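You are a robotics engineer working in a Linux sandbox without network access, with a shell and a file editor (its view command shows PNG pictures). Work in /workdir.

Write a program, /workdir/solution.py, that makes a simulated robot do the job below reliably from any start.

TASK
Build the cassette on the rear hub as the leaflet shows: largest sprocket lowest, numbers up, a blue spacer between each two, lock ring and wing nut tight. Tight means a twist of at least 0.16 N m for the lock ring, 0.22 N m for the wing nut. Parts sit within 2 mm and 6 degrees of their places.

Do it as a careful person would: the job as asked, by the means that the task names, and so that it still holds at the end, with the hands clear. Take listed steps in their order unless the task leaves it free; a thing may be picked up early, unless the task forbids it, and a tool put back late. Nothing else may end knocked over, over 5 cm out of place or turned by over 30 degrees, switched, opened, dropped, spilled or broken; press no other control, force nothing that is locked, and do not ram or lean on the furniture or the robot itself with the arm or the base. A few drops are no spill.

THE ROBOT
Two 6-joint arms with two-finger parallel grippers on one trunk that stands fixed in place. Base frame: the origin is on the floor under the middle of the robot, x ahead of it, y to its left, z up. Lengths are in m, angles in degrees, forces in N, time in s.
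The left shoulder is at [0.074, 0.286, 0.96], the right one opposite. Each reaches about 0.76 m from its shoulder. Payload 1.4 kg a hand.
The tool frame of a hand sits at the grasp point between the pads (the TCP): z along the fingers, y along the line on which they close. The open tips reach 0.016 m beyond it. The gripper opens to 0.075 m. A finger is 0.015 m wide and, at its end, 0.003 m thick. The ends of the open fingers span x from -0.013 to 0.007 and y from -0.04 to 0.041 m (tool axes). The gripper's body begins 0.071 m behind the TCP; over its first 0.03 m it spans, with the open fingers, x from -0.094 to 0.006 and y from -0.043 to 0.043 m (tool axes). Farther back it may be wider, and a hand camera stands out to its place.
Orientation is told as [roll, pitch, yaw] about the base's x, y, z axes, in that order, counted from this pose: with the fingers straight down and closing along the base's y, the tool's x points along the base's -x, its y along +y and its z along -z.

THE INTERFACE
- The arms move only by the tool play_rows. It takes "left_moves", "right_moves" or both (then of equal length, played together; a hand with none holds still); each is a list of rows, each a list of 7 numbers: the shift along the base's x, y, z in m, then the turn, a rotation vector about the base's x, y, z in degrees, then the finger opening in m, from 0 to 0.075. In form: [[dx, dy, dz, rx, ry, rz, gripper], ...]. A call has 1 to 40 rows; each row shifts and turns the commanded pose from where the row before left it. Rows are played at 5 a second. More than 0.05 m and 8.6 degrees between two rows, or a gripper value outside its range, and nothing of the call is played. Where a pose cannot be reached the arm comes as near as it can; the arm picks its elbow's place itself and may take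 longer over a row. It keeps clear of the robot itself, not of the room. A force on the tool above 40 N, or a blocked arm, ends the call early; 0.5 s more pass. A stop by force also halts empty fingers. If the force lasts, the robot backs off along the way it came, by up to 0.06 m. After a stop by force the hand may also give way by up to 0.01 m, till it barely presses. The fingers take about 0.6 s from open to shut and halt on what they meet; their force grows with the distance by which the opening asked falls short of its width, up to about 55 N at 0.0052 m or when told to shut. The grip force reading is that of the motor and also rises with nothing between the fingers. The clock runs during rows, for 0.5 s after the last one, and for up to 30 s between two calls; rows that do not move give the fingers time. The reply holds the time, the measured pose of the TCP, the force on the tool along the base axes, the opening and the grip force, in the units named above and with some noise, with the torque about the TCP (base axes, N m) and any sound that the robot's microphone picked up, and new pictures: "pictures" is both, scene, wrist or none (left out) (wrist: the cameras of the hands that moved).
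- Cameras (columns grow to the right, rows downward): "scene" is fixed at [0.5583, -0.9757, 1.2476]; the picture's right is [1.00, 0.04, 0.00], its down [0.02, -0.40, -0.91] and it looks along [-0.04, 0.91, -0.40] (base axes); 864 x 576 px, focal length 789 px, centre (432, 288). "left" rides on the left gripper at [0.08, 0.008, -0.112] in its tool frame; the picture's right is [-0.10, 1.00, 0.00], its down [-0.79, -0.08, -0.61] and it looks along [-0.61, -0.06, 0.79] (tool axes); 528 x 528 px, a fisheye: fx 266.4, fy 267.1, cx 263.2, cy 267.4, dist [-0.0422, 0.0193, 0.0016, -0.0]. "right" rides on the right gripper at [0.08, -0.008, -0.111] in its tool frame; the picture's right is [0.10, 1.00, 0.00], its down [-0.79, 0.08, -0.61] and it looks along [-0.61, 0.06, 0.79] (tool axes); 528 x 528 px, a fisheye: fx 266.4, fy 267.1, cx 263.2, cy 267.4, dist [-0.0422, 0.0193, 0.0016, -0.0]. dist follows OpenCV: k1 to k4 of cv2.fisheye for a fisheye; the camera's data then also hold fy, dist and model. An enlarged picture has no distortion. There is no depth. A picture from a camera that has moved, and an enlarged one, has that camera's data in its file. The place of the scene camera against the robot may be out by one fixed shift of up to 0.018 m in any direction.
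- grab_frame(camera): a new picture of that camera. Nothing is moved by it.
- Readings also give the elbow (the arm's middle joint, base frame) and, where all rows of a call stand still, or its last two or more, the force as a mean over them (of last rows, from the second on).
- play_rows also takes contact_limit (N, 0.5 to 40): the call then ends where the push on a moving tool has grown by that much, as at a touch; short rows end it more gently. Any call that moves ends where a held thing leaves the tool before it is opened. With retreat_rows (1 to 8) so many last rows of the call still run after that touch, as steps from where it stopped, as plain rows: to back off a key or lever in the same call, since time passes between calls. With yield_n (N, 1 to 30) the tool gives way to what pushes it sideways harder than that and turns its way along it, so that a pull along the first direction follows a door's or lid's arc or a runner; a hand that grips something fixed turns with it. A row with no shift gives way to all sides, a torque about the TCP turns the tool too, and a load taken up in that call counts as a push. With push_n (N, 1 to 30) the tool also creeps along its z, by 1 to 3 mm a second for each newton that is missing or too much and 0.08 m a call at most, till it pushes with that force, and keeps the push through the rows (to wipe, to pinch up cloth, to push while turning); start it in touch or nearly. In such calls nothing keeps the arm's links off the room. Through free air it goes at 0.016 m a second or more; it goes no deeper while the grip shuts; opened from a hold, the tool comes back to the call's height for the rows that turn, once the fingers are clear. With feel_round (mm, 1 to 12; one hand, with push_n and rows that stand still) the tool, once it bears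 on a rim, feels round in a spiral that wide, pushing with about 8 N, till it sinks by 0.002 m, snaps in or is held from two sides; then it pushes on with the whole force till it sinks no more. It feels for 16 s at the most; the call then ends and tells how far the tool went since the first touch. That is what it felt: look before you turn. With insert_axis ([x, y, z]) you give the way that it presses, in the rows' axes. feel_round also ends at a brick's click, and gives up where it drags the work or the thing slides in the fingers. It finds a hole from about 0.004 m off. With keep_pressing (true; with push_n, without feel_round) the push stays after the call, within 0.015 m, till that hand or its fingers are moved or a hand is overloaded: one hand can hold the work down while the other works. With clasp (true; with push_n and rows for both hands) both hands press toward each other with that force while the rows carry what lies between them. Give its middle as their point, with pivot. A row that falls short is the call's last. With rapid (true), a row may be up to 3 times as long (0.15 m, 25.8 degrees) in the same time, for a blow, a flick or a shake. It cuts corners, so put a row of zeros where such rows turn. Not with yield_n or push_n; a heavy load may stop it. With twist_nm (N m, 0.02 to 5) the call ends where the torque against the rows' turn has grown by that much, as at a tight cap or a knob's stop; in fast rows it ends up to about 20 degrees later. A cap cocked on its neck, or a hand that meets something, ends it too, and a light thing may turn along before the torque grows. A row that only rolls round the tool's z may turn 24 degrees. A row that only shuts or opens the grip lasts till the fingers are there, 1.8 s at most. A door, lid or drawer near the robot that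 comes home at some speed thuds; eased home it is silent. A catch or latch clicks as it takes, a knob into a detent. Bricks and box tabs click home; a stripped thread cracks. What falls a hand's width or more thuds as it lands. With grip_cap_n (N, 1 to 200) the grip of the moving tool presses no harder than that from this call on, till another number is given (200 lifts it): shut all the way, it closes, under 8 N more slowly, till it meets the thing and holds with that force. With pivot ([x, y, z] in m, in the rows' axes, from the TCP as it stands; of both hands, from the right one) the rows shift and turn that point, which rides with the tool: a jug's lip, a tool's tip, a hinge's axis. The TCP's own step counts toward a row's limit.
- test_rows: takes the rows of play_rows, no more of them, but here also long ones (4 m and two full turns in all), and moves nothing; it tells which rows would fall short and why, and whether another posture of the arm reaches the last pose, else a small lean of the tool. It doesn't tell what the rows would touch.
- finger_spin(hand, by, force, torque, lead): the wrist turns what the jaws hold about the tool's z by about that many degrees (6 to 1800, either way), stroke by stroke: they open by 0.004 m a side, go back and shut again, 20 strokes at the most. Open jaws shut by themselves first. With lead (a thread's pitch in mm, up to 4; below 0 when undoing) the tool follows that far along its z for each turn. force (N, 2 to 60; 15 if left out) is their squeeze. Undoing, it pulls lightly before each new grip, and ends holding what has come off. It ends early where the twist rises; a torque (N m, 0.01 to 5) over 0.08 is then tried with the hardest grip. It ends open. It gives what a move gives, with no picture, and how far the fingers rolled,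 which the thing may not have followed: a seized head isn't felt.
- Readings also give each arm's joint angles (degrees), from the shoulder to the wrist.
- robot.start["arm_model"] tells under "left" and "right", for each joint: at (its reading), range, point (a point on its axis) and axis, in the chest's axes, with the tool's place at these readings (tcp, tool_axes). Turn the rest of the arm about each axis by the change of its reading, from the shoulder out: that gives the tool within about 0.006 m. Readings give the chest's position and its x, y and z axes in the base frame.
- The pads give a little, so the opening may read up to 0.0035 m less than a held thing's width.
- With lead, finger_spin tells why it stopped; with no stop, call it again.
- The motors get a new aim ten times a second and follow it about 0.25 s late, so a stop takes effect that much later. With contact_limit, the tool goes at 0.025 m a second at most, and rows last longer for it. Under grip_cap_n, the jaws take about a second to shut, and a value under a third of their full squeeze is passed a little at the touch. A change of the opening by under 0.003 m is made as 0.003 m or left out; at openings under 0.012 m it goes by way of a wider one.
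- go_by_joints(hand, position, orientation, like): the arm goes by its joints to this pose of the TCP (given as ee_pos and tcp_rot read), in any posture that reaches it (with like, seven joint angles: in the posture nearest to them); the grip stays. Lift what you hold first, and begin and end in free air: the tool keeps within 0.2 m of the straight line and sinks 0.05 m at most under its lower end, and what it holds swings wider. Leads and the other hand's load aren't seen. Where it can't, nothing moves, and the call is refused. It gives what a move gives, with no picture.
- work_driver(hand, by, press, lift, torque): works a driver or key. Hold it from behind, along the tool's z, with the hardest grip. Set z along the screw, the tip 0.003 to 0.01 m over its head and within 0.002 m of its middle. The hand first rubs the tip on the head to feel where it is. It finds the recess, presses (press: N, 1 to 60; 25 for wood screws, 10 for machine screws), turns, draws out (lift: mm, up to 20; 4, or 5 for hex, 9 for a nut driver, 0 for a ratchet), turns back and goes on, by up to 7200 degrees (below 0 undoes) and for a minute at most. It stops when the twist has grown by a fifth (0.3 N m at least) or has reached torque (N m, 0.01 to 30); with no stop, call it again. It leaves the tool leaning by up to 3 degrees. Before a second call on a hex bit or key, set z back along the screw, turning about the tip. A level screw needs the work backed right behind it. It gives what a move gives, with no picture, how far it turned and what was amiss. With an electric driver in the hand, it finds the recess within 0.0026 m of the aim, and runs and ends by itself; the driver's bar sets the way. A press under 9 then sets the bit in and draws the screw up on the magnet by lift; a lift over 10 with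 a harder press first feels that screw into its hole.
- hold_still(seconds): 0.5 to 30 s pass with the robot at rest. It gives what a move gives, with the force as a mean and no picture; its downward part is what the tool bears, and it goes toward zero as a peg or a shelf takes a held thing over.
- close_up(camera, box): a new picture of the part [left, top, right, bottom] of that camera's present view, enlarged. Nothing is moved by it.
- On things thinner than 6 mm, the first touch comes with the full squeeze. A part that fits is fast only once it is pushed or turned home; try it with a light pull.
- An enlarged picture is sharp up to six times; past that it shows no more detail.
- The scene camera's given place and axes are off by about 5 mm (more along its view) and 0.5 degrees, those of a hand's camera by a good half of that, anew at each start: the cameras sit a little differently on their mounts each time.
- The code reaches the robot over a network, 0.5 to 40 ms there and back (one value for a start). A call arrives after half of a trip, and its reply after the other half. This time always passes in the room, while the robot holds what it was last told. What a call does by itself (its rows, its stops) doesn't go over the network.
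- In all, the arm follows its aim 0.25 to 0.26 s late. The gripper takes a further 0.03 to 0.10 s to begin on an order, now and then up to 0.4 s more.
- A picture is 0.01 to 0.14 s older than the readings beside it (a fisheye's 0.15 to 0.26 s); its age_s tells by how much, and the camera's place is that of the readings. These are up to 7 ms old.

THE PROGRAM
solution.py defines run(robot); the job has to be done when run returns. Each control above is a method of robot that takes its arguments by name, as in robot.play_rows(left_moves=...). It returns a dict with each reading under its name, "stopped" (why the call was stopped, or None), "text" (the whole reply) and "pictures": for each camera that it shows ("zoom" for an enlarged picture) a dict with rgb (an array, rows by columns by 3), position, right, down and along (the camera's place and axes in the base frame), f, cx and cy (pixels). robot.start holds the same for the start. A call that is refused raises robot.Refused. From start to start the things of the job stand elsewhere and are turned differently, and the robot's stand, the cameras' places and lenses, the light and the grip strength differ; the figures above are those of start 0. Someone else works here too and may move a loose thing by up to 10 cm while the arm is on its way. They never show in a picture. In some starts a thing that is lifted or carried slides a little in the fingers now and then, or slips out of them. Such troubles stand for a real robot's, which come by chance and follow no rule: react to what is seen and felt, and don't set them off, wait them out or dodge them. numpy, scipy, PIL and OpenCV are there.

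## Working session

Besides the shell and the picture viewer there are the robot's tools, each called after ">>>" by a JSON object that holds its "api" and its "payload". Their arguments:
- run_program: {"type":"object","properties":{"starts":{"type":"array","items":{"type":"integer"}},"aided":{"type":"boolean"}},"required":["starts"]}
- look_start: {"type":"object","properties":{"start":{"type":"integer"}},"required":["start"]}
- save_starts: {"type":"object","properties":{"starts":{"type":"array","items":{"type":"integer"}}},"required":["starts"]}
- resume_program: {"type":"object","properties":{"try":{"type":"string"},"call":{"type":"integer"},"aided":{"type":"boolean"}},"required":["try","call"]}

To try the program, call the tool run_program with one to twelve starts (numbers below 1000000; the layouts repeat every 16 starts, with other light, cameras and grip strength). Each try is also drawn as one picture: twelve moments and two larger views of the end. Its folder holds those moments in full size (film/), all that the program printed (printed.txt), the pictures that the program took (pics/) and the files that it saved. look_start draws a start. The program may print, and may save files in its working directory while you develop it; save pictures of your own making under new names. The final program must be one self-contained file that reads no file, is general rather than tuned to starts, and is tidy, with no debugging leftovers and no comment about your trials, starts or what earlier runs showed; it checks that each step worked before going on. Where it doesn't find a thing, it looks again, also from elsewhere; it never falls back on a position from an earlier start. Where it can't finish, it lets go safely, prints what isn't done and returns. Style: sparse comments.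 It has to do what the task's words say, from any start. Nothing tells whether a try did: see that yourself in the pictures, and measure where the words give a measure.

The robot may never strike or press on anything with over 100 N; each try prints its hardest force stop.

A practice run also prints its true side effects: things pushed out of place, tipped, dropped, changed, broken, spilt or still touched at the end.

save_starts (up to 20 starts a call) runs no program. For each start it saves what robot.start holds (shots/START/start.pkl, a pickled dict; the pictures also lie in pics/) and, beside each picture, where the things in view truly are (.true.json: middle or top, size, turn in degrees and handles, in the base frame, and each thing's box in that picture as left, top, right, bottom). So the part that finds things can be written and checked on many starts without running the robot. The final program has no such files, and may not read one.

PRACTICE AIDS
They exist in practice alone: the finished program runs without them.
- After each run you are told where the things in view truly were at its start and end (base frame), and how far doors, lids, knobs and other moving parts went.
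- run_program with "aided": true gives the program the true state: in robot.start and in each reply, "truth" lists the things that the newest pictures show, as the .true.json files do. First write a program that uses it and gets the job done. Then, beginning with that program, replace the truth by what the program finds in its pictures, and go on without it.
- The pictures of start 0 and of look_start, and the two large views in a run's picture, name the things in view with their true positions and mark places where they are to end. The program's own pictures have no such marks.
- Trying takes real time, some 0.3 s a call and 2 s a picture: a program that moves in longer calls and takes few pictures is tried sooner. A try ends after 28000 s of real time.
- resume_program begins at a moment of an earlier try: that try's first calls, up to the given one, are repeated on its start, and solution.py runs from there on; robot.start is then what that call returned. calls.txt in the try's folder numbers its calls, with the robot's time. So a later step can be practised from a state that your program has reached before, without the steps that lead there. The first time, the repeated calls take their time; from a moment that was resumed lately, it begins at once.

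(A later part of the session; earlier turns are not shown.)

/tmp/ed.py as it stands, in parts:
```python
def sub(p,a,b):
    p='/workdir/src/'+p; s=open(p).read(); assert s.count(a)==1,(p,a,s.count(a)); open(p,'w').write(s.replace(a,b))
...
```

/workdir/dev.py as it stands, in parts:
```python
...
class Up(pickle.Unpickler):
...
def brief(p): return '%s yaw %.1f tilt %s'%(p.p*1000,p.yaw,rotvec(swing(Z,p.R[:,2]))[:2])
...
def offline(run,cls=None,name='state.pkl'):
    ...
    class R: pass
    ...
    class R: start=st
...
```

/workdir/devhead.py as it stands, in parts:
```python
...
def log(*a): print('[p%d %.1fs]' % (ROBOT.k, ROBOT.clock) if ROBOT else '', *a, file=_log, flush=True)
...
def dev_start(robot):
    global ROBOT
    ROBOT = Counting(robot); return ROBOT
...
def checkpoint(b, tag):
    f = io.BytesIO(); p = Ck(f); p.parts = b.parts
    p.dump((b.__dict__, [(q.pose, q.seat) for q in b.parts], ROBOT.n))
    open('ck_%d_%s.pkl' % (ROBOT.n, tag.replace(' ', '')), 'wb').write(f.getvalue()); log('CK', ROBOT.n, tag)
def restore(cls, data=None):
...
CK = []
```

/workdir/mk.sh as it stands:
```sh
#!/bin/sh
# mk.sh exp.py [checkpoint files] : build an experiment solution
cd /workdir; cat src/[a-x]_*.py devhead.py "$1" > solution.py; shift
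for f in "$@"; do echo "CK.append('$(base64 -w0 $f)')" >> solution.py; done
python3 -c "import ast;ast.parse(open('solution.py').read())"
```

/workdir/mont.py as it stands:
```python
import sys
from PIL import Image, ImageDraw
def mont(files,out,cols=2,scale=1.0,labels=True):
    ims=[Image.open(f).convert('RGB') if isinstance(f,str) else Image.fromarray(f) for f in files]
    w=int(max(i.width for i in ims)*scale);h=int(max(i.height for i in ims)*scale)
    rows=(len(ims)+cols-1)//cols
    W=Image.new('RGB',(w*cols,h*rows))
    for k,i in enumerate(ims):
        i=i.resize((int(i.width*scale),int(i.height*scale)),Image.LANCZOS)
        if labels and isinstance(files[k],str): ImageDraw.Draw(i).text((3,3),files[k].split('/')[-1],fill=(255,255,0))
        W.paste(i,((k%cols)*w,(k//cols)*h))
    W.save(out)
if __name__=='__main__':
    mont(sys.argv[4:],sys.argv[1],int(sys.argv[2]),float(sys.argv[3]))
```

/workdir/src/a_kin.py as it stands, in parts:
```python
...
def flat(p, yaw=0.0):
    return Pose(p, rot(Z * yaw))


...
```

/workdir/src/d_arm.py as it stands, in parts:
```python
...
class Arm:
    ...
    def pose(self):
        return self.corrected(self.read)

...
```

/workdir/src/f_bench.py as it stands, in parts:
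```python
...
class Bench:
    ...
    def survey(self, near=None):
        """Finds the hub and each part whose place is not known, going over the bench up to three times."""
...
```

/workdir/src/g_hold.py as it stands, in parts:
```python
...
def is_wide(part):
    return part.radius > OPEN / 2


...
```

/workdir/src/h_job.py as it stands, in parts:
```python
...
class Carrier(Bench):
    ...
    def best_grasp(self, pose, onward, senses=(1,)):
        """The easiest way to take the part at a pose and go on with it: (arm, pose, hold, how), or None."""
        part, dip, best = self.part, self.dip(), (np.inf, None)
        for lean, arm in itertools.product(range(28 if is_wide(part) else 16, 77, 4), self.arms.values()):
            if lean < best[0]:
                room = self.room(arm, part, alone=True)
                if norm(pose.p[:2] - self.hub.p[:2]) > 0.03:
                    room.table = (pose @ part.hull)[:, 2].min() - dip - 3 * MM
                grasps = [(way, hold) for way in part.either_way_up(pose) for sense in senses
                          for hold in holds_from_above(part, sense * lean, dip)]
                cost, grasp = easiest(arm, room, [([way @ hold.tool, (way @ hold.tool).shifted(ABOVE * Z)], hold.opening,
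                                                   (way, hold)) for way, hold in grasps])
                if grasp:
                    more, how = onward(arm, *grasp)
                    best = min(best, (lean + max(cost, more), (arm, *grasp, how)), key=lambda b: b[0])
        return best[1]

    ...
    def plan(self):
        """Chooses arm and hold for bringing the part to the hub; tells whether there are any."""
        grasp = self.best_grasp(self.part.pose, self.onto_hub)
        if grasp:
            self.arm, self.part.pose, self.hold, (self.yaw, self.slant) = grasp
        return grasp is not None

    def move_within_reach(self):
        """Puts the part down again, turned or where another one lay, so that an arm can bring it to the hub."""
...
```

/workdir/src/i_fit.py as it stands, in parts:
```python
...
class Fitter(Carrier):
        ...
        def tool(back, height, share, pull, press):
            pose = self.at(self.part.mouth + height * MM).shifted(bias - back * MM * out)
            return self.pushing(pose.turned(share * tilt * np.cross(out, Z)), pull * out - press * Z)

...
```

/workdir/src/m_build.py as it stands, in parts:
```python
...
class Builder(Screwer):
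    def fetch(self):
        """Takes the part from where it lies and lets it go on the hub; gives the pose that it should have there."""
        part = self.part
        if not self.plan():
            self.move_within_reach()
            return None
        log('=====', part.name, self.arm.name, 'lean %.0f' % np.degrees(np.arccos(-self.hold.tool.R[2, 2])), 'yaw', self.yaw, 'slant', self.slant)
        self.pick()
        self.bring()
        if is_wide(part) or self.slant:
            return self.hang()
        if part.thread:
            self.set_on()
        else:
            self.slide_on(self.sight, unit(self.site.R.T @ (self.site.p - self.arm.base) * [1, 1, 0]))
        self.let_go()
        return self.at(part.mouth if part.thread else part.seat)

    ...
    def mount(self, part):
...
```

```bash
cd /workdir && cat src/e_room.py src/a_kin.py dev.py lg.sh ed.py
```

```text
# ---------------------------------------------------------------- keeping clear

PLATFORM_FRONT, PLATFORM_TOP = 0.165, 0.89
BOWS = (0, 0), (8, 0), (8, 8), (16, 0), (16, 16), (28, 10), (28, 28), (45, 20), (45, 45)


def arm_balls(base, q, opening, load=np.zeros((0, 3))):
    """Rows of x, y, z and radius that stand for the hand, its load and the arm's links."""
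    pose, (_, elbow, bend, wrist) = forward(base, q)
    points = pose @ np.vstack([hand_points(opening), load])
    drum = wrist + 0.06 * np.cross(unit(wrist - bend), heading(q[0] + 90))
    links = np.vstack([np.linspace(elbow, bend, 7), wrist, drum])
    return np.vstack([np.c_[points, np.zeros(len(points))], np.c_[links, np.full(len(links), 0.042)]])


def balls_of(arm):
    return arm_balls(arm.base, arm.joints(arm.pose), arm.width, arm.load)


class Room:
    """What an arm must not meet: the table, the robot's platform, upright posts and balls."""

    def __init__(self, table, posts, balls):
        self.table, self.posts, self.balls = table, np.reshape(posts, (-1, 5)), balls

    def gap(self, balls):
        p, r = balls[:, :3], balls[:, 3]
        gap = np.minimum(p[:, 2] - self.table, np.maximum(p[:, 0] - PLATFORM_FRONT, p[:, 2] - PLATFORM_TOP))
        if len(self.posts):
            radius, low, high = self.posts[:, 2:].T
            out = cdist(p[:, :2], self.posts[:, :2]) - radius
            gap = np.minimum(gap, np.maximum(out, np.maximum(low - p[:, 2:], p[:, 2:] - high)).min(1))
        if len(self.balls):
            gap = np.minimum(gap, (cdist(p, self.balls[:, :3]) - self.balls[:, 3]).min(1) - 0.015)
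        return (gap - r).min()

    def fits(self, arm, pose, opening):
        """Degrees that the joints have to spare at a pose, and the gap left there."""
        q, spare = inverse(arm.base, pose)
        return spare, self.gap(arm_balls(arm.base, q, opening, arm.load)) if spare > 0 else -1.0

    def route(self, arm, goal, margin=0.025):
        """A clear way to the goal, or None."""
        start = arm.target
        gaps = [self.gap(arm_balls(arm.base, arm.joints(end), arm.width, arm.load)) for end in (start, goal)]
        for way in ways(arm.base, start, goal) if gaps[1] >= 0 else ():
            poses = [forward(arm.base, q)[0] for q in way]
            needs = (min(margin, gaps[0] + 0.15 * norm(pose.p - start.p) - 0.003,
                         gaps[1] + 0.15 * norm(pose.p - goal.p) - 0.003) for pose in poses)
            if all(self.gap(arm_balls(arm.base, q, arm.width, arm.load)) > need for q, need in zip(way, needs)):
                return poses
        return None


def ways(base, start, goal):
    """Ways by the joints, ever more bowed up and back, and upright at the lower end."""
    for (lift, fold), rise in itertools.product(BOWS, (0, 0.06, 0.12)):
        top = min(start.p[2], goal.p[2]) + rise
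        up, down = ([inverse(base, end.shifted(Z * h)) for h in np.arange(0, max(top - end.p[2], 0) + MM, 0.015)]
                    for end in (start, goal))
        if all(spare > 2 for _, spare in up[1:] + down[1:]):
            a, b = up[-1][0], down[-1][0]
            t = np.linspace(0, 1, 3 + int(abs(b - a).max() + 2 * lift) // 4)[1:-1, None]
            bow = (1 - abs(2 * t - 1) ** 3) * [0, -lift - fold / 2, fold, lift - fold / 2, 0, 0]
            across = np.clip(a + t * (b - a) + bow, np.minimum(LOW + 3, b), np.maximum(HIGH - 3, b))
            yield [q for q, _ in up[1:]] + list(across) + [q for q, _ in down[::-1]]


def lookouts(arm, point, distances, elevations, turns, dips, rolls=(0,)):
    """Poses from which the camera sees a point; dip is how far off the fingers' direction."""
    bearing = azimuth(point - arm.base)
    for distance, elevation, turn, dip, roll in itertools.product(distances, elevations, turns, dips, rolls):
        ray = heading(bearing + turn) * cos(elevation) - Z * sin(elevation)
        R = rot(ray * roll) @ attitude(bearing + turn, 90 - elevation - dip)
        yield Pose(point - distance * ray - R @ arm.mount.p, R)
"""Builds the cassette on the rear hub. Lengths are in metres, angles in degrees."""
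import itertools

import cv2
import numpy as np
from scipy.spatial import ConvexHull
from scipy.spatial.distance import cdist

MM = 0.001
X, Y, Z = np.eye(3)
HANDS = ("left", "right")
OTHER = {"left": "right", "right": "left"}
SIDE = {"left": 1.0, "right": -1.0}


class Failed(Exception):
    """A step did not work."""


# ---------------------------------------------------------------- geometry

def norm(v):
    return float(np.linalg.norm(v))


def unit(v):
    return v / (np.linalg.norm(v, axis=-1, keepdims=True) + 1e-12)


def sin(a):
    return np.sin(np.radians(a))


def cos(a):
    return np.cos(np.radians(a))


def atan(y, x):
    return np.degrees(np.arctan2(y, x))


def wrap(a, period=360.0):
    return (a + period / 2) % period - period / 2


def heading(a):
    return np.stack([cos(a), sin(a), 0.0 * np.asarray(a)], -1)


def azimuth(v):
    return atan(v[1], v[0])


def rot(v):
    return cv2.Rodrigues(np.radians(np.asarray(v, float)))[0]


def rotvec(m):
    v = np.array([m[2, 1] - m[1, 2], m[0, 2] - m[2, 0], m[1, 0] - m[0, 1]]) / 2
    angle = atan(norm(v), (np.trace(m) - 1) / 2)
    return unit(v) * angle if angle < 170 else np.degrees(cv2.Rodrigues(m)[0].ravel())


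def swing(a, b):
    """The shortest turn that brings direction a to direction b."""
    c = np.cross(a, b)
    return rot(unit(c) * atan(norm(c), a @ b))


class Pose:
    def __init__(self, p=(0.0, 0.0, 0.0), R=None):
        self.p = np.array(p, float)
        self.R = np.eye(3) if R is None else np.array(R, float)

    def __matmul__(self, other):
        if isinstance(other, Pose):
            return Pose(self.p + self.R @ other.p, self.R @ other.R)
        return np.asarray(other) @ self.R.T + self.p

    @property
    def inv(self):
        return Pose(-self.R.T @ self.p, self.R.T)

    @property
    def yaw(self):
        return azimuth(swing(self.R[:, 2], Z) @ self.R[:, 0])

    @property
    def tilt(self):
        return atan(norm(self.R[:2, 2]), self.R[2, 2])

    def shifted(self, d):
        return Pose(self.p + d, self.R)

    def turned(self, v, about=None):
        m = rot(v)
        about = self.p if about is None else about
        return Pose(about + m @ (self.p - about), m @ self.R)


def flat(p, yaw=0.0):
    return Pose(p, rot(Z * yaw))


RING = heading(np.arange(0, 360, 45))
DOWN = np.diag([-1.0, 1.0, -1.0])


def attitude(bearing, lean, roll=0.0):
    """Tool axes: fingers leaning forward from straight down, toward a bearing."""
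    return rot(Z * bearing) @ rot(-Y * lean) @ DOWN @ rot(Z * roll)


# ---------------------------------------------------------------- the arm's joints

UPPER, FORE, FORE_RISE, LINK, SHOULDER_OUT = 0.264, 0.2523, 13.76, 0.074, 0.02
WRIST = np.array([-0.044, 0.0, -0.1663])
LOW = np.array([-140.0, -88, 14, -88, -80, -118])
HIGH = np.array([140.0, 118, 175, 88, 80, 118])
STIFFNESS = np.array([80.0, 80, 80, 30, 12, 12])


def forward(base, q):
    """TCP pose, and the shoulder, elbow and two wrist points."""
    out, fore, pitch = heading(q[0]), FORE_RISE + 90 - q[1] - q[2], q[1] + q[2] + q[3] - 90
    shoulder = base + SHOULDER_OUT * out
    elbow = shoulder + UPPER * (sin(q[1]) * out + cos(q[1]) * Z)
    bend = elbow + FORE * (cos(fore) * out + sin(fore) * Z)
    wrist = bend + LINK * (cos(pitch) * out - sin(pitch) * Z)
    R = attitude(q[0], 90 - pitch) @ rot(-X * q[4]) @ rot(Z * q[5])
    return Pose(wrist - R @ WRIST, R), np.array([shoulder, elbow, bend, wrist])


def inverse(base, pose):
    """Joint angles for a TCP pose, and how many degrees they have to spare."""
    w = pose @ WRIST - base
    bearing = azimuth(w)
    out, along = heading(bearing), pose.R[:, 2]
    pitch = atan(-along[2], along @ out)
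    r = norm(w[:2]) - SHOULDER_OUT - LINK * cos(pitch)
    h = w[2] + LINK * sin(pitch)
    c = (r * r + h * h - UPPER ** 2 - FORE ** 2) / (2 * UPPER * FORE)
    knee = np.degrees(np.arccos(np.clip(c, -1, 1)))
    lift = atan(r, h) - atan(FORE * sin(knee), UPPER + FORE * cos(knee))
    m = attitude(bearing, 90 - pitch).T @ pose.R
    q = np.array([bearing, lift, knee + FORE_RISE, pitch - lift - knee - FORE_RISE + 90,
                  atan(m[1, 2], m[2, 2]), atan(-m[0, 1], m[0, 0])])
    return q, min((q - LOW).min(), (HIGH - q).min(), (knee - 20) / 2 - 200 * max(0, c - 1))


def bent(base, pose, force, at):
    """Where to send the TCP so that, held at this pose, it exerts this force at a point."""
    q, at = inverse(base, pose)[0], pose.inv @ at
    levers = np.array([forward(base, q + d)[0] @ at - forward(base, q - d)[0] @ at for d in np.eye(6)]) / np.radians(2)
    return forward(base, q + np.degrees(levers @ force / STIFFNESS))[0]
"""offline helpers"""
import os,glob,json,pickle,sys,time
import numpy as np, cv2
from PIL import Image
_src=''.join(open(f).read() for f in sorted(glob.glob('/workdir/src/[a-x]_*.py')))
exec(compile(_src,'solution_src','exec'))
from mont import mont
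np.set_printoptions(precision=2,suppress=True,linewidth=170)
def loadpic(n):
    n=n.replace('.png','')
    c=pickle.load(open(n+'.pkl','rb')) if os.path.exists(n+'.pkl') else json.load(open(n+'.json'))
    c['rgb']=np.array(Image.open(n+'.png').convert('RGB')); return c
def loadview(n):
    c=loadpic(n); return View(c,camera_pose(c))
def overlay(view,items,k=2,gamma=1.0,crop=None):
    im=(255*(view.rgb/255.)**gamma).astype(np.uint8)
    im=cv2.resize(im,None,fx=k,fy=k,interpolation=cv2.INTER_CUBIC); al=[]
    for it in items:
        shape,pose=it[:2]; others=it[2] if len(it)>2 else ()
        _,px,n,o=shape.edges(view,pose,others); al.append(px)
        for p,oo in zip(px,o):
            cv2.circle(im,tuple(int(round(x*16)) for x in (p+0.5)*k-0.5),12,(255,0,0) if oo else (0,200,0),-1,cv2.LINE_AA,4)
    if crop and len(np.vstack(al)):
        px=np.vstack(al)*k; c=(px.max(0)+px.min(0))/2; h=np.ptp(px,axis=0).max()*0.58+6
        M=np.array([[crop/2/h,0,crop/2-c[0]*crop/2/h],[0,crop/2/h,crop/2-c[1]*crop/2/h]])
        im=cv2.warpAffine(im,M,(crop,crop),flags=cv2.INTER_AREA)
    return im
def truth(i):
    T={}
    for c in ['scene','left','right']:
        for t in json.load(open(f'/workdir/shots/{i}/pics/000_{c}.true.json'))['things']:
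            T[(t['name'],tuple(t['centre']))]=t
    return list(T.values())
def groups(items,sh,span=5,rq=0.5):
    """items: (view,pose[,others]); prints radial/height residual for each circle or silhouette of the model"""
    G={}
    for it in items:
        v,pose=it[:2]
        P,px,n,o=sh.edges(v,pose,it[2] if len(it)>2 else ())
        off,st=edge_peaks(cv2.GaussianBlur(v.rgb.astype(np.float32),(0,0),0.8),px,n,span)
        b=(st/(1+(off/(.7*span))**2)**2).argmax(1); r=np.arange(len(P)); m=off[r,b]; s=st[r,b]
        gr,gz=[((v.project(pose@(P+MM*d))-px)*n).sum(1) for d in (unit(P*[1,1,0]),Z)]
        lv=np.array(sorted({round(x*1000,2) for bb in sh.bodies if hasattr(bb,'low') for x in (bb.low,bb.high)}))
        for p,*row in zip(P*1000,gr,gz,m,s):
            z=round(p[2],2) if len(lv) and abs(lv-p[2]).min()<1e-3 else 999
            G.setdefault((z,round(np.hypot(*p[:2])/rq)*rq),[]).append(row)
    for k in sorted(G):
        A=np.array(G[k]); ok=A[:,3]>.3
        if len(A)<15*len(items)/4 : continue
        if ok.sum()<10: print(k,'n',len(A),'not seen'); continue
        B=A[ok]; w=np.ones(len(B))
        for _ in range(10):
            x=np.linalg.solve((B[:,:2].T*w)@B[:,:2]+np.eye(2)*3,(B[:,:2].T*w)@B[:,2]); e=B[:,2]-B[:,:2]@x; w=1/(1+(e/.8)**2)**2
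        print(k,'n',len(A),'seen %.2f'%(np.sum(abs(e)<1)/len(A)),'dr %.2f dz %.2f'%tuple(x))
class Up(pickle.Unpickler):
    def persistent_load(self,k): return globals()[k[1]] if k[0]=='cls' else k[1]
def records(run):
    u=Up(open(run+'/rec.pkl','rb')); out=[]
    while True:
        try: out.append(u.load())
        except (EOFError,pickle.UnpicklingError): return out
def fat(run,d):
    v=View.__new__(View); v.__dict__.update(d); v.rgb=np.array(Image.open(picfiles(run)[d["rgb"]-1]).convert('RGB')); v.smooth=cv2.GaussianBlur(v.rgb.astype(np.float32),(0,0),.8); return v
def brief(p): return '%s yaw %.1f tilt %s'%(p.p*1000,p.yaw,rotvec(swing(Z,p.R[:,2]))[:2])
def picfiles(run): return sorted((f for f in glob.glob(run+'/pics/*_zoom.png') if not os.path.basename(f).startswith('000_')),key=lambda f:int(os.path.basename(f).split('_')[0]))
def cells014(st):
    run=f'runs/014_start{st}'; R=records(run); out=[]
    for f in picfiles(run):
        c=json.load(open(f[:-3]+'json'))
        for r in R:
            if abs(c['f']-r['view']['focal'][0])<.01 and abs(c['cx']-r['view']['centre'][0])<.01 and norm(r['view']['pose'].p-c['position'])<.02:
                d=dict(r['view']); d['rgb']=picfiles(run).index(f)+1; out.append((fat(run,d),r['cell'],r['blind']))
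    return out
def log(*a): print(*a)
def record(*a,**k): pass
def offline(run,cls=None,name='state.pkl'):
    d=pickle.load(open(run+'/'+name,'rb')); cls=cls or Carrier
    class R: pass
    st=pickle.load(open('/workdir/shots/0/start.pkl','rb')); r=R(); r.start=st; b=cls(r)
    for p,x in zip(b.parts,d['parts']): p.pose=None if x is None else Pose(*x)
    b.hub=Pose(*d['hub'])
    for n,a in b.arms.items():
        e=d['arms'][n]; a.base=e['base']; a.offset=e['offset']; a.mount=Pose(*e['mount']); a.read=Pose(*e['read']); a.aim=Pose(*e['aim'])
    return b
def rehome(v,hub):
    w=View.__new__(View); w.__dict__.update(v.__dict__); w.pose=hub.inv@v.pose; return w
def polarity(items,sh,span=3):
    """residual (px) against the brightness step along the normal"""
    M=[]
    for it in items:
        v,pose=it[:2]; P,px,n,o=sh.edges(v,pose,it[2] if len(it)>2 else ())
        off,st=edge_peaks(v.smooth,px,n,span); b=(st/(1+(off/2)**2)**2).argmax(1); r=np.arange(len(P)); m=off[r,b]; s=st[r,b]
        a,c=[sample(v.smooth,(px+(m+d)[:,None]*n)[None])[0].mean(1) for d in (-2.5,2.5)]
        M.append(np.c_[m,a,c,o][(s>.6)&(abs(m)<2)])
    M=np.vstack(M); d=np.log((M[:,2]+5)/(M[:,1]+5))
    for lo,hi in ((-9,-1.2),(-1.2,-.6),(-.6,-.2),(.2,.6),(.6,1.2),(1.2,9)):
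        k=(d>lo)&(d<hi)&(M[:,3]>0)
        if k.sum()>20: print('  outside/inside log ratio',lo,hi,'n',k.sum(),'median %.2f'%np.median(M[k,0]))
Prism.bevel=0.0

def pics(run,ks,S=500,g=.6,cols=3,flip=True):
    F=picfiles(run); ims=[]
    for k in ks:
        im=(255*(np.array(Image.open(F[k-1 if k>0 else k]).convert('RGB'))/255.)**g).astype(np.uint8)
        im=cv2.resize((im[::-1,::-1] if flip else im).copy(),(S,S),interpolation=cv2.INTER_AREA); cv2.putText(im,'p%d'%k,(4,16),0,.55,(255,255,0),2); ims.append(im)
    mont(ims,'/tmp/m.png',min(cols,len(ims)),1)
def pairs(run,ks,where='seated'):
    R=[r for r in records(run) if r['tag']=='locate' and r['where'].startswith(where)]; out=[]
    for k in ks:
        a=[r for r in R if r['views'][0]['rgb']==k]; hub=[r for r in a if len(r['shape'].solids)>len(r['shape'].bodies)][-1]; own=[r for r in a if len(r['shape'].solids)==len(r['shape'].bodies)][-1]
        out.append((rehome(fat(run,own['views'][0]),hub['pose']),hub['pose'].inv@own['pose'],[(hub['shape'],Pose())]))
    rays=[unit(p.p-v.pose.p) for v,p,_ in out]; I=[np.eye(3)-np.outer(r,r) for r in rays]; t=np.linalg.solve(sum(I),sum(i@o[1].p for i,o in zip(I,out)))
    print('tri',t*1e3,'scale',[round(norm(t-v.pose.p)/norm(q.p-v.pose.p),3) for v,q,_ in out],'miss %.2f'%(norm(I[0]@(out[0][1].p-t))*1e3))
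    return out,Pose(t,out[0][1].R)
def load_ck(f,cls=None):
    cls=cls or Plater; parts=all_parts()
    class U(pickle.Unpickler):
        def persistent_load(self,k): return {'cls':lambda:globals()[k[1]],'robot':lambda:None,'part':lambda:parts[k[1]],'zeros':lambda:np.zeros(k[1],np.uint8)}[k[0]]()
    d,ps,n=U(open(f,'rb')).load(); b=cls.__new__(cls); b.__dict__.update(d)
    for q,(pose,seat) in zip(parts,ps): q.pose=pose
    return b
def synthetic(i,rng=None,cls=None,noise=.008):
    """a Builder with true poses (small parts from a survey state of the same or any layout, via the right board)"""
    st=pickle.load(open(f'/workdir/shots/{i}/start.pkl','rb'))
    class R: start=st
    b=(cls or Builder)(R); T=truth(i); j=lambda: rng.normal(size=3)*[noise,noise,noise/3] if rng else 0
    hub=[t for t in T if 'hub' in t['name']][0]; b.hub=flat(np.array([*hub['centre'][:2],.89])+j(),hub['yaw'])
    words={32:'thirty-two',28:'twenty-eight',24:'twenty-four',21:'twenty-one',18:'eighteen',16:'sixteen',14:'fourteen'}
    sp=[t for t in T if t['name']=='spacer']; d=j()
    for p in b.parts[:15]:
        c=[t for t in T if (words.get(getattr(p,'teeth',0),'guard') in t['name'])] if p.name!='spacer' else sp[-1:]
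        if p.name=='spacer': sp=sp[:-1]
        if c: p.pose=flat(np.array([*c[0]['centre'][:2],c[0]['foot_top_z'][0]])+d+(b.hub.p[2]-.89)*Z,c[0]['yaw'])
    ref=offline('/workdir/runs/017_start4',Builder); A=np.array([ref.parts[k].pose.p for k in (7,9,11,13)]); B=np.array([b.parts[k].pose.p for k in (7,9,11,13)])
    yaw=azimuth(B[1]-B[0])-azimuth(A[1]-A[0]); M=flat(B.mean(0),yaw)@Pose(-A.mean(0))
    for k in range(15,20): q=M@ref.parts[k].pose; b.parts[k].pose=flat(q.p,q.yaw)
    return b
#!/bin/sh
# lg.sh run [grep -v pattern]
grep -v -E '^\s+(\^|~|File|[a-z_.]+\(|raise)' runs/$1/log.txt | grep -v -E "${2:-zzzz}" | sed -E 's/ +/ /g; s/\[ /[/g; s/ \]/]/g' | cut -c1-${W:-190}
def sub(p,a,b):
    p='/workdir/src/'+p; s=open(p).read(); assert s.count(a)==1,(p,a,s.count(a)); open(p,'w').write(s.replace(a,b))
def span(p,a,z,b):
    p='/workdir/src/'+p; s=open(p).read(); i=s.index(a); j=s.index(z,i) if z else len(s); open(p,'w').write(s[:i]+b+s[j:])
```

```bash
cd /workdir && cat > /tmp/f.py <<'EOF'
exec(open('/workdir/ed.py').read())
sub('h_job.py',"""        for lean, arm in itertools.product(range(28 if is_wide(part) else 16, 77, 4), self.arms.values()):
""","""        leans = range(28 if is_wide(part) else 16, 93 if isinstance(part, Tall) else 77, 4)
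        for lean, arm in itertools.product(leans, self.arms.values()):
""")
EOF
python3 - < /tmp/f.py; cat > /tmp/f.py <<'EOF'
from dev import *
import glob
for run in sorted(glob.glob('runs/017_start*')):
    b=offline(run,Builder)
    print(run, 'hub', b.hub.p)
    for k in range(15,20):
        p=b.parts[k]
        print('   ',p.name,brief(p.pose))
EOF
python3 - < /tmp/f.py
```

```text
runs/017_start0 hub [ 0.53 -0.    0.89]
    12-tooth sprocket [ 516.01 -373.32  765.29] yaw 28.6 tilt [-0.49 -0.47]
    lock ring [ 384.06 -265.57  767.86] yaw -6.3 tilt [-1.73 -0.5 ]
    sleeve [ 311.03 -269.38  745.63] yaw 91.4 tilt [-2.27 89.64]
    washer [ 395.53 -101.69  759.26] yaw -0.0 tilt [-0.8   0.32]
    wing nut [ 375.67 -419.88  775.07] yaw -165.0 tilt [-87.16 -31.91]
runs/017_start1 hub [0.53 0.05 0.89]
    12-tooth sprocket [ 515.02 -334.28  769.16] yaw 26.8 tilt [-0.14 -0.88]
    lock ring [ 388.12 -187.77  771.35] yaw 3.6 tilt [ 3.49 -3.1 ]
    sleeve [ 318.61 -227.59  746.72] yaw 85.1 tilt [ 3.75 85.75]
    washer [387.44 -47.82 765.6 ] yaw 0.0 tilt [ 0.48 -0.12]
    wing nut [ 372.85 -358.43  769.91] yaw -4.5 tilt [-2.48 -1.39]
runs/017_start12 hub [0.53 0.05 0.89]
    12-tooth sprocket [ 519.99 -330.6   763.32] yaw 27.9 tilt [-0.32  0.14]
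    lock ring [ 379.56 -200.71  766.04] yaw 4.7 tilt [1.12 0.05]
    sleeve [ 311.42 -251.83  744.22] yaw 89.8 tilt [ 0.48 90.61]
    washer [371.32 -64.61 764.68] yaw 0.0 tilt [ 0.92 -1.72]
    wing nut [ 372.63 -347.25  760.63] yaw -2.8 tilt [-1.89 -0.47]
runs/017_start13 hub [0.5  0.05 0.89]
    12-tooth sprocket [ 480.53 -321.9   765.8 ] yaw 27.9 tilt [-0.4  -0.18]
    lock ring [ 362.5  -192.46  772.66] yaw 5.9 tilt [ 0.9 -3.1]
    sleeve [ 340.67 -275.73  749.46] yaw 0.3 tilt [-1.58  0.93]
    washer [355.13 -53.   759.17] yaw -0.0 tilt [-2.42 -0.2 ]
    wing nut [ 334.66 -343.57  767.  ] yaw -2.5 tilt [-1.67 -0.35]
runs/017_start15 hub [0.49 0.2  0.89]
    12-tooth sprocket [ 465.92 -188.65  762.34] yaw 26.3 tilt [0.58 0.37]
    lock ring [339.57 -61.42 766.65] yaw 3.8 tilt [0.29 0.44]
    sleeve [289.81 -92.67 741.97] yaw -0.0 tilt [0.12 1.23]
    washer [325.82  84.31 760.55] yaw 0.2 tilt [-1.56 -0.2 ]
    wing nut [ 323.02 -188.97  764.42] yaw -3.0 tilt [-0.08  2.75]
runs/017_start2 hub [0.5  0.19 0.89]
    12-tooth sprocket [ 469.96 -170.54  765.44] yaw 29.8 tilt [ 0.37 -0.35]
    lock ring [344.29 -39.8  770.55] yaw -4.1 tilt [ 1.1  -1.62]
    sleeve [ 339.81 -128.5   752.95] yaw 0.0 tilt [ 1.06 -0.79]
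    washer [327.32  77.01 761.23] yaw 0.0 tilt [-0.31 -0.94]
    wing nut [ 338.13 -168.25  763.7 ] yaw 0.4 tilt [ 1.08 -1.68]
runs/017_start3 hub [0.48 0.15 0.89]
    12-tooth sprocket [ 497.6  -234.27  762.72] yaw 26.2 tilt [-0.27  0.66]
    lock ring [ 377.85 -114.35  763.13] yaw 3.9 tilt [-0.05  0.73]
    sleeve [ 293.8  -170.99  739.73] yaw -0.0 tilt [-0.42  1.42]
    washer [346.6   33.25 760.  ] yaw 0.1 tilt [-1.35 -0.89]
    wing nut [ 350.81 -241.78  759.64] yaw -4.4 tilt [-0.01 -0.65]
runs/017_start4 hub [0.44 0.15 0.89]
    12-tooth sprocket [ 433.78 -216.08  763.73] yaw 33.1 tilt [0.22 0.24]
    lock ring [ 294.28 -103.15  766.39] yaw -1.4 tilt [ 0.   -0.22]
    sleeve [ 290.   -165.25  750.23] yaw -0.0 tilt [0.07 0.85]
    washer [279.56  28.9  759.3 ] yaw 0.1 tilt [-2.88 -0.6 ]
    wing nut [ 279.49 -237.47  759.99] yaw 1.9 tilt [ 0.57 -2.36]
runs/017_start6 hub [0.57 0.15 0.89]
    12-tooth sprocket [ 538.21 -222.26  762.59] yaw 35.1 tilt [-0.32  0.14]
    lock ring [408.25 -94.69 766.59] yaw 0.8 tilt [0.14 0.36]
    sleeve [ 344.82 -148.6   743.61] yaw -0.0 tilt [0.49 1.26]
    washer [383.4   43.17 760.19] yaw 0.0 tilt [ 0.71 -0.99]
    wing nut [ 390.83 -229.23  764.85] yaw 4.8 tilt [0.51 0.72]
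runs/017_start7 hub [0.39 0.14 0.89]
    12-tooth sprocket [ 406.56 -227.74  762.35] yaw 27.2 tilt [0.41 0.22]
    lock ring [ 282.94 -114.94  766.35] yaw 2.2 tilt [-0.01  0.09]
    sleeve [ 268.47 -162.51  750.31] yaw -0.0 tilt [-0.29  0.73]
    washer [258.6   36.09 767.17] yaw 0.0 tilt [0.33 0.17]
    wing nut [ 251.38 -212.05  750.77] yaw -3.8 tilt [87.15  7.43]
runs/017_start8 hub [0.44 0.15 0.89]
    12-tooth sprocket [ 417.99 -236.42  761.12] yaw 29.8 tilt [-0.58  0.34]
    lock ring [ 273.99 -119.47  769.75] yaw -3.1 tilt [-0.06 -0.33]
    sleeve [ 276.38 -170.83  753.66] yaw 0.0 tilt [0.12 0.69]
    washer [275.13  27.17 765.33] yaw 0.1 tilt [0.56 0.52]
    wing nut [ 299.61 -237.27  756.16] yaw -135.1 tilt [-62.35 -64.08]
runs/017_start9 hub [0.48 0.1  0.89]
    12-tooth sprocket [ 493.05 -272.61  763.99] yaw 34.5 tilt [-0.54  0.31]
    lock ring [ 359.74 -149.92  768.13] yaw 0.5 tilt [ 0.51 -0.78]
    sleeve [441.44 238.52 755.91] yaw -5.9 tilt [89.78 -9.1 ]
    washer [335.92 -11.04 755.63] yaw 0.0 tilt [-3.25  1.89]
    wing nut [ 348.78 -290.45  762.07] yaw 4.2 tilt [-0.82  0.06]
```

View /workdir/start0/pics/000_scene.png

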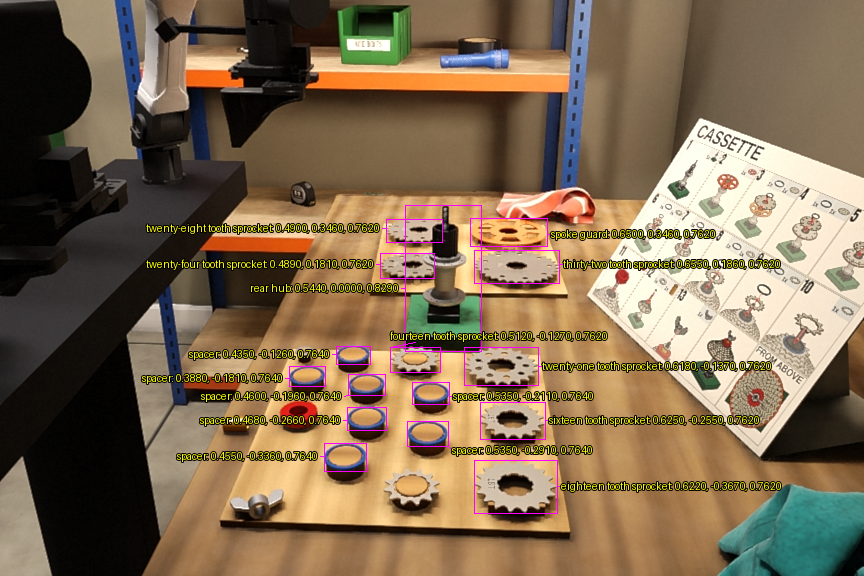

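```bash
cd /workdir && cat > /tmp/f.py <<'EOF'
from dev import *
import glob
def lean(h): return np.degrees(np.arccos(np.clip(-h.tool.R[2,2],-1,1)))
class B(Builder):
    def pick(self):
        self.source=self.part.pose; t=self.part.pose@self.hold.tool
        print('      relay pick',self.arm.name,'lean %.0f'%lean(self.hold),'world lean %.0f'%np.degrees(np.arccos(-t.R[2,2])))
    def put_down(self,pose):
        print('      put',brief(pose)); self.part.pose=pose
for run in ['runs/017_start%d'%k for k in (0,1,12,7,8,9)]:
    for k in (17,19):
        b=offline(run,B)
        for p in b.parts[:k]: p.pose=b.hub@flat(p.seat*Z); b.built.append(p)
        p=b.part=b.parts[k]
        if p.pose.tilt<20: continue
        t=time.time()
        print(run,p.name)
        try:
            if not b.plan():
                b.move_within_reach(); assert b.plan()
            tl=p.pose@b.hold.tool
            print('      plan',b.arm.name,'lean %.0f'%lean(b.hold),'world lean %.0f'%np.degrees(np.arccos(-tl.R[2,2])),b.yaw,b.slant,'%.1fs'%(time.time()-t))
        except Failed as e: print('      FAIL',e,'%.1fs'%(time.time()-t))
EOF
python3 - < /tmp/f.py
```

```text
runs/017_start0 sleeve
      plan right lean 64 world lean 26 210 0 0.4s
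runs/017_start0 wing nut
      plan right lean 64 world lean 29 210 0 0.1s
runs/017_start1 sleeve
      plan right lean 60 world lean 26 220 0 0.4s
runs/017_start12 sleeve
      plan right lean 64 world lean 27 220 0 0.4s
runs/017_start7 wing nut
      plan right lean 76 world lean 14 230 0 0.1s
runs/017_start8 wing nut
      plan right lean 72 world lean 17 230 0 0.1s
runs/017_start9 sleeve
      plan left lean 52 world lean 38 330 0 0.5s
```

```bash
cd /workdir && cat > exp/e22.py <<'EOF'
def run(robot):
    robot=dev_start(robot); b=restore(Builder) if CK else Builder(robot)
    try:
        if b.hub is None: b.survey()
        for k in range(16,20):
            p=b.parts[k]
            if p in b.built: continue
            checkpoint(b,'p%d'%k)
            b.mount(p)
        checkpoint(b,'p20')
    except Exception: log(traceback.format_exc())
EOF
./mk.sh exp/e22.py
```

```text
(no output)
```

>>> {"api": "run_program", "payload": {"starts": [0,4,6,7], "aided": true}}

```text
start 0: the program ran to its end; ended at 150 s after 149 calls; force stops 0; side effects: none; picture: runs/038_start0/film.png
truly, at the start (base frame, m): rear hub middle [0.544, 0.0, 0.829], turned -90.0 degrees; spoke guard middle [0.65, 0.346, 0.762], turned -88.0 degrees; thirty-two tooth sprocket middle [0.655, 0.186, 0.762], turned -88.0 degrees; spacer middle [0.535, -0.211, 0.764], turned -90.0 degrees; twenty-eight tooth sprocket middle [0.49, 0.346, 0.762], turned -88.0 degrees; spacer middle [0.535, -0.291, 0.764], turned -90.0 degrees; twenty-four tooth sprocket middle [0.489, 0.181, 0.762], turned -88.0 degrees; spacer middle [0.435, -0.126, 0.764], turned -90.0 degrees; twenty-one tooth sprocket middle [0.618, -0.137, 0.762], turned -90.0 degrees; spacer middle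 [0.46, -0.196, 0.764], turned -90.0 degrees; eighteen tooth sprocket middle [0.622, -0.367, 0.762], turned -90.0 degrees; spacer middle [0.468, -0.266, 0.764], turned -90.0 degrees; sixteen tooth sprocket middle [0.625, -0.255, 0.762], turned -90.0 degrees; spacer middle [0.455, -0.336, 0.764], turned -90.0 degrees; fourteen tooth sprocket middle [0.512, -0.127, 0.762], turned -90.0 degrees; spacer middle [0.388, -0.181, 0.764], turned -90.0 degrees
truly, at the end (base frame, m): rear hub middle [0.544, 0.0, 0.829], turned -90.0 degrees; spoke guard middle [0.65, 0.346, 0.762], turned -88.0 degrees; thirty-two tooth sprocket middle [0.655, 0.186, 0.762], turned -88.0 degrees; spacer middle [0.535, -0.211, 0.764], turned -90.0 degrees; twenty-eight tooth sprocket middle [0.49, 0.346, 0.762], turned -88.0 degrees; spacer middle [0.535, -0.291, 0.764], turned -90.0 degrees; twenty-four tooth sprocket middle [0.489, 0.181, 0.762], turned -88.0 degrees; spacer middle [0.435, -0.126, 0.764], turned -90.0 degrees; twenty-one tooth sprocket middle [0.618, -0.137, 0.762], turned -90.0 degrees; spacer middle [0.46, -0.196, 0.764], turned -90.0 degrees; eighteen tooth sprocket middle [0.622, -0.367, 0.762], turned -90.0 degrees; spacer middle [0.468, -0.266, 0.764], turned -90.0 degrees; sixteen tooth sprocket middle [0.625, -0.255, 0.762], turned -90.0 degrees; spacer middle [0.455, -0.336, 0.764], turned -90.0 degrees; fourteen tooth sprocket middle [0.512, -0.127, 0.762], turned -90.0 degrees; spacer middle [0.388, -0.181, 0.764], turned -90.0 degrees

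start 4: the program ran to its end; ended at 539 s after 418 calls; force stops 0; side effects: none; picture: runs/038_start4/film.png
truly, at the start (base frame, m): rear hub middle [0.44, 0.15, 0.829], turned -90.0 degrees; spoke guard middle [0.491, 0.475, 0.762], turned -92.0 degrees; thirty-two tooth sprocket middle [0.487, 0.315, 0.762], turned -92.0 degrees; spacer middle [0.435, -0.061, 0.764], turned -90.0 degrees; twenty-eight tooth sprocket middle [0.332, 0.484, 0.762], turned -92.0 degrees; spacer middle [0.435, -0.141, 0.764], turned -90.0 degrees; twenty-four tooth sprocket middle [0.321, 0.319, 0.762], turned -92.0 degrees; spacer middle [0.335, 0.024, 0.764], turned -90.0 degrees; twenty-one tooth sprocket middle [0.518, 0.013, 0.762], turned -90.0 degrees; spacer middle [0.36, -0.046, 0.764], turned -90.0 degrees; eighteen tooth sprocket middle [0.522, -0.217, 0.762], turned -90.0 degrees; spacer middle [0.368, -0.116, 0.764], turned -90.0 degrees; sixteen tooth sprocket middle [0.525, -0.105, 0.762], turned -90.0 degrees; spacer middle [0.355, -0.186, 0.764], turned -90.0 degrees; fourteen tooth sprocket middle [0.412, 0.023, 0.762], turned -90.0 degrees; spacer middle [0.288, -0.031, 0.764], turned -90.0 degrees
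truly, at the end (base frame, m): rear hub middle [0.44, 0.15, 0.829], turned -90.0 degrees; spoke guard middle [0.491, 0.475, 0.762], turned -92.0 degrees; thirty-two tooth sprocket middle [0.487, 0.315, 0.762], turned -92.0 degrees; spacer middle [0.435, -0.061, 0.764], turned -90.0 degrees; twenty-eight tooth sprocket middle [0.332, 0.484, 0.762], turned -92.0 degrees; spacer middle [0.435, -0.141, 0.764], turned -90.0 degrees; twenty-four tooth sprocket middle [0.321, 0.319, 0.762], turned -92.0 degrees; spacer middle [0.335, 0.024, 0.764], turned -90.0 degrees; twenty-one tooth sprocket middle [0.518, 0.013, 0.762], turned -90.0 degrees; spacer middle [0.36, -0.046, 0.764], turned -90.0 degrees; eighteen tooth sprocket middle [0.522, -0.217, 0.762], turned -90.0 degrees; spacer middle [0.368, -0.116, 0.764], turned -90.0 degrees; sixteen tooth sprocket middle [0.525, -0.105, 0.762], turned -90.0 degrees; spacer middle [0.355, -0.186, 0.764], turned -90.0 degrees; fourteen tooth sprocket middle [0.412, 0.023, 0.762], turned -90.0 degrees; spacer middle [0.288, -0.031, 0.764], turned -90.0 degrees

start 6: the program ran to its end; ended at 144 s after 153 calls; force stops 0; side effects: none; picture: runs/038_start6/film.png
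truly, at the start (base frame, m): rear hub middle [0.575, 0.15, 0.829], turned 164.0 degrees; spoke guard middle [0.583, 0.476, 0.762], turned -95.0 degrees; thirty-two tooth sprocket middle [0.57, 0.316, 0.762], turned -95.0 degrees; spacer middle [0.557, -0.064, 0.764], turned -90.0 degrees; twenty-eight tooth sprocket middle [0.425, 0.494, 0.762], turned -95.0 degrees; spacer middle [0.558, -0.144, 0.764], turned -90.0 degrees; twenty-four tooth sprocket middle [0.404, 0.33, 0.762], turned -95.0 degrees; spacer middle [0.457, 0.02, 0.764], turned -90.0 degrees; twenty-one tooth sprocket middle [0.64, 0.01, 0.762], turned -90.0 degrees; spacer middle [0.482, -0.05, 0.764], turned -90.0 degrees; eighteen tooth sprocket middle [0.645, -0.22, 0.762], turned -90.0 degrees; spacer middle [0.49, -0.12, 0.764], turned -90.0 degrees; sixteen tooth sprocket middle [0.647, -0.108, 0.762], turned -90.0 degrees; spacer middle [0.478, -0.19, 0.764], turned -90.0 degrees; fourteen tooth sprocket middle [0.534, 0.019, 0.762], turned -90.0 degrees; spacer middle [0.41, -0.035, 0.764], turned -90.0 degrees
truly, at the end (base frame, m): rear hub middle [0.575, 0.15, 0.829], turned 164.0 degrees; spoke guard middle [0.583, 0.476, 0.762], turned -95.0 degrees; thirty-two tooth sprocket middle [0.57, 0.316, 0.762], turned -95.0 degrees; spacer middle [0.557, -0.064, 0.764], turned -90.0 degrees; twenty-eight tooth sprocket middle [0.425, 0.494, 0.762], turned -95.0 degrees; spacer middle [0.558, -0.144, 0.764], turned -90.0 degrees; twenty-four tooth sprocket middle [0.404, 0.33, 0.762], turned -95.0 degrees; spacer middle [0.457, 0.02, 0.764], turned -90.0 degrees; twenty-one tooth sprocket middle [0.64, 0.01, 0.762], turned -90.0 degrees; spacer middle [0.482, -0.05, 0.764], turned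 -90.0 degrees; eighteen tooth sprocket middle [0.645, -0.22, 0.762], turned -90.0 degrees; spacer middle [0.49, -0.12, 0.764], turned -90.0 degrees; sixteen tooth sprocket middle [0.647, -0.108, 0.762], turned -90.0 degrees; spacer middle [0.478, -0.19, 0.764], turned -90.0 degrees; fourteen tooth sprocket middle [0.534, 0.019, 0.762], turned -90.0 degrees; spacer middle [0.41, -0.035, 0.764], turned -90.0 degrees

start 7: the program ran to its end; ended at 711 s after 728 calls; force stops 0; side effects: none; picture: runs/038_start7/film.png
truly, at the start (base frame, m): rear hub middle [0.39, 0.15, 0.829], turned -90.0 degrees; spoke guard middle [0.429, 0.489, 0.762], turned -99.0 degrees; thirty-two tooth sprocket middle [0.406, 0.331, 0.762], turned -99.0 degrees; spacer middle [0.424, -0.062, 0.764], turned -92.0 degrees; twenty-eight tooth sprocket middle [0.272, 0.517, 0.762], turned -99.0 degrees; spacer middle [0.421, -0.142, 0.764], turned -92.0 degrees; twenty-four tooth sprocket middle [0.241, 0.355, 0.762], turned -99.0 degrees; spacer middle [0.327, 0.026, 0.764], turned -92.0 degrees; twenty-one tooth sprocket middle [0.509, 0.009, 0.762], turned -92.0 degrees; spacer middle [0.349, -0.045, 0.764], turned -92.0 degrees; eighteen tooth sprocket middle [0.506, -0.221, 0.762], turned -92.0 degrees; spacer middle [0.355, -0.115, 0.764], turned -92.0 degrees; sixteen tooth sprocket middle [0.512, -0.109, 0.762], turned -92.0 degrees; spacer middle [0.34, -0.184, 0.764], turned -92.0 degrees; fourteen tooth sprocket middle [0.403, 0.022, 0.762], turned -92.0 degrees; spacer middle [0.278, -0.027, 0.764], turned -92.0 degrees
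truly, at the end (base frame, m): rear hub middle [0.39, 0.15, 0.829], turned -90.0 degrees; spoke guard middle [0.429, 0.489, 0.762], turned -99.0 degrees; thirty-two tooth sprocket middle [0.406, 0.331, 0.762], turned -99.0 degrees; spacer middle [0.424, -0.062, 0.764], turned -92.0 degrees; twenty-eight tooth sprocket middle [0.272, 0.517, 0.762], turned -99.0 degrees; spacer middle [0.421, -0.142, 0.764], turned -92.0 degrees; twenty-four tooth sprocket middle [0.241, 0.355, 0.762], turned -99.0 degrees; spacer middle [0.327, 0.026, 0.764], turned -92.0 degrees; twenty-one tooth sprocket middle [0.509, 0.009, 0.762], turned -92.0 degrees; spacer middle [0.349, -0.044, 0.764], turned -92.0 degrees; eighteen tooth sprocket middle [0.506, -0.221, 0.762], turned -92.0 degrees; spacer middle [0.355, -0.115, 0.764], turned -92.0 degrees; sixteen tooth sprocket middle [0.512, -0.109, 0.762], turned -92.0 degrees; spacer middle [0.34, -0.184, 0.764], turned -92.0 degrees; fourteen tooth sprocket middle [0.403, 0.022, 0.762], turned -92.0 degrees; spacer middle [0.278, -0.027, 0.764], turned -92.0 degrees
```

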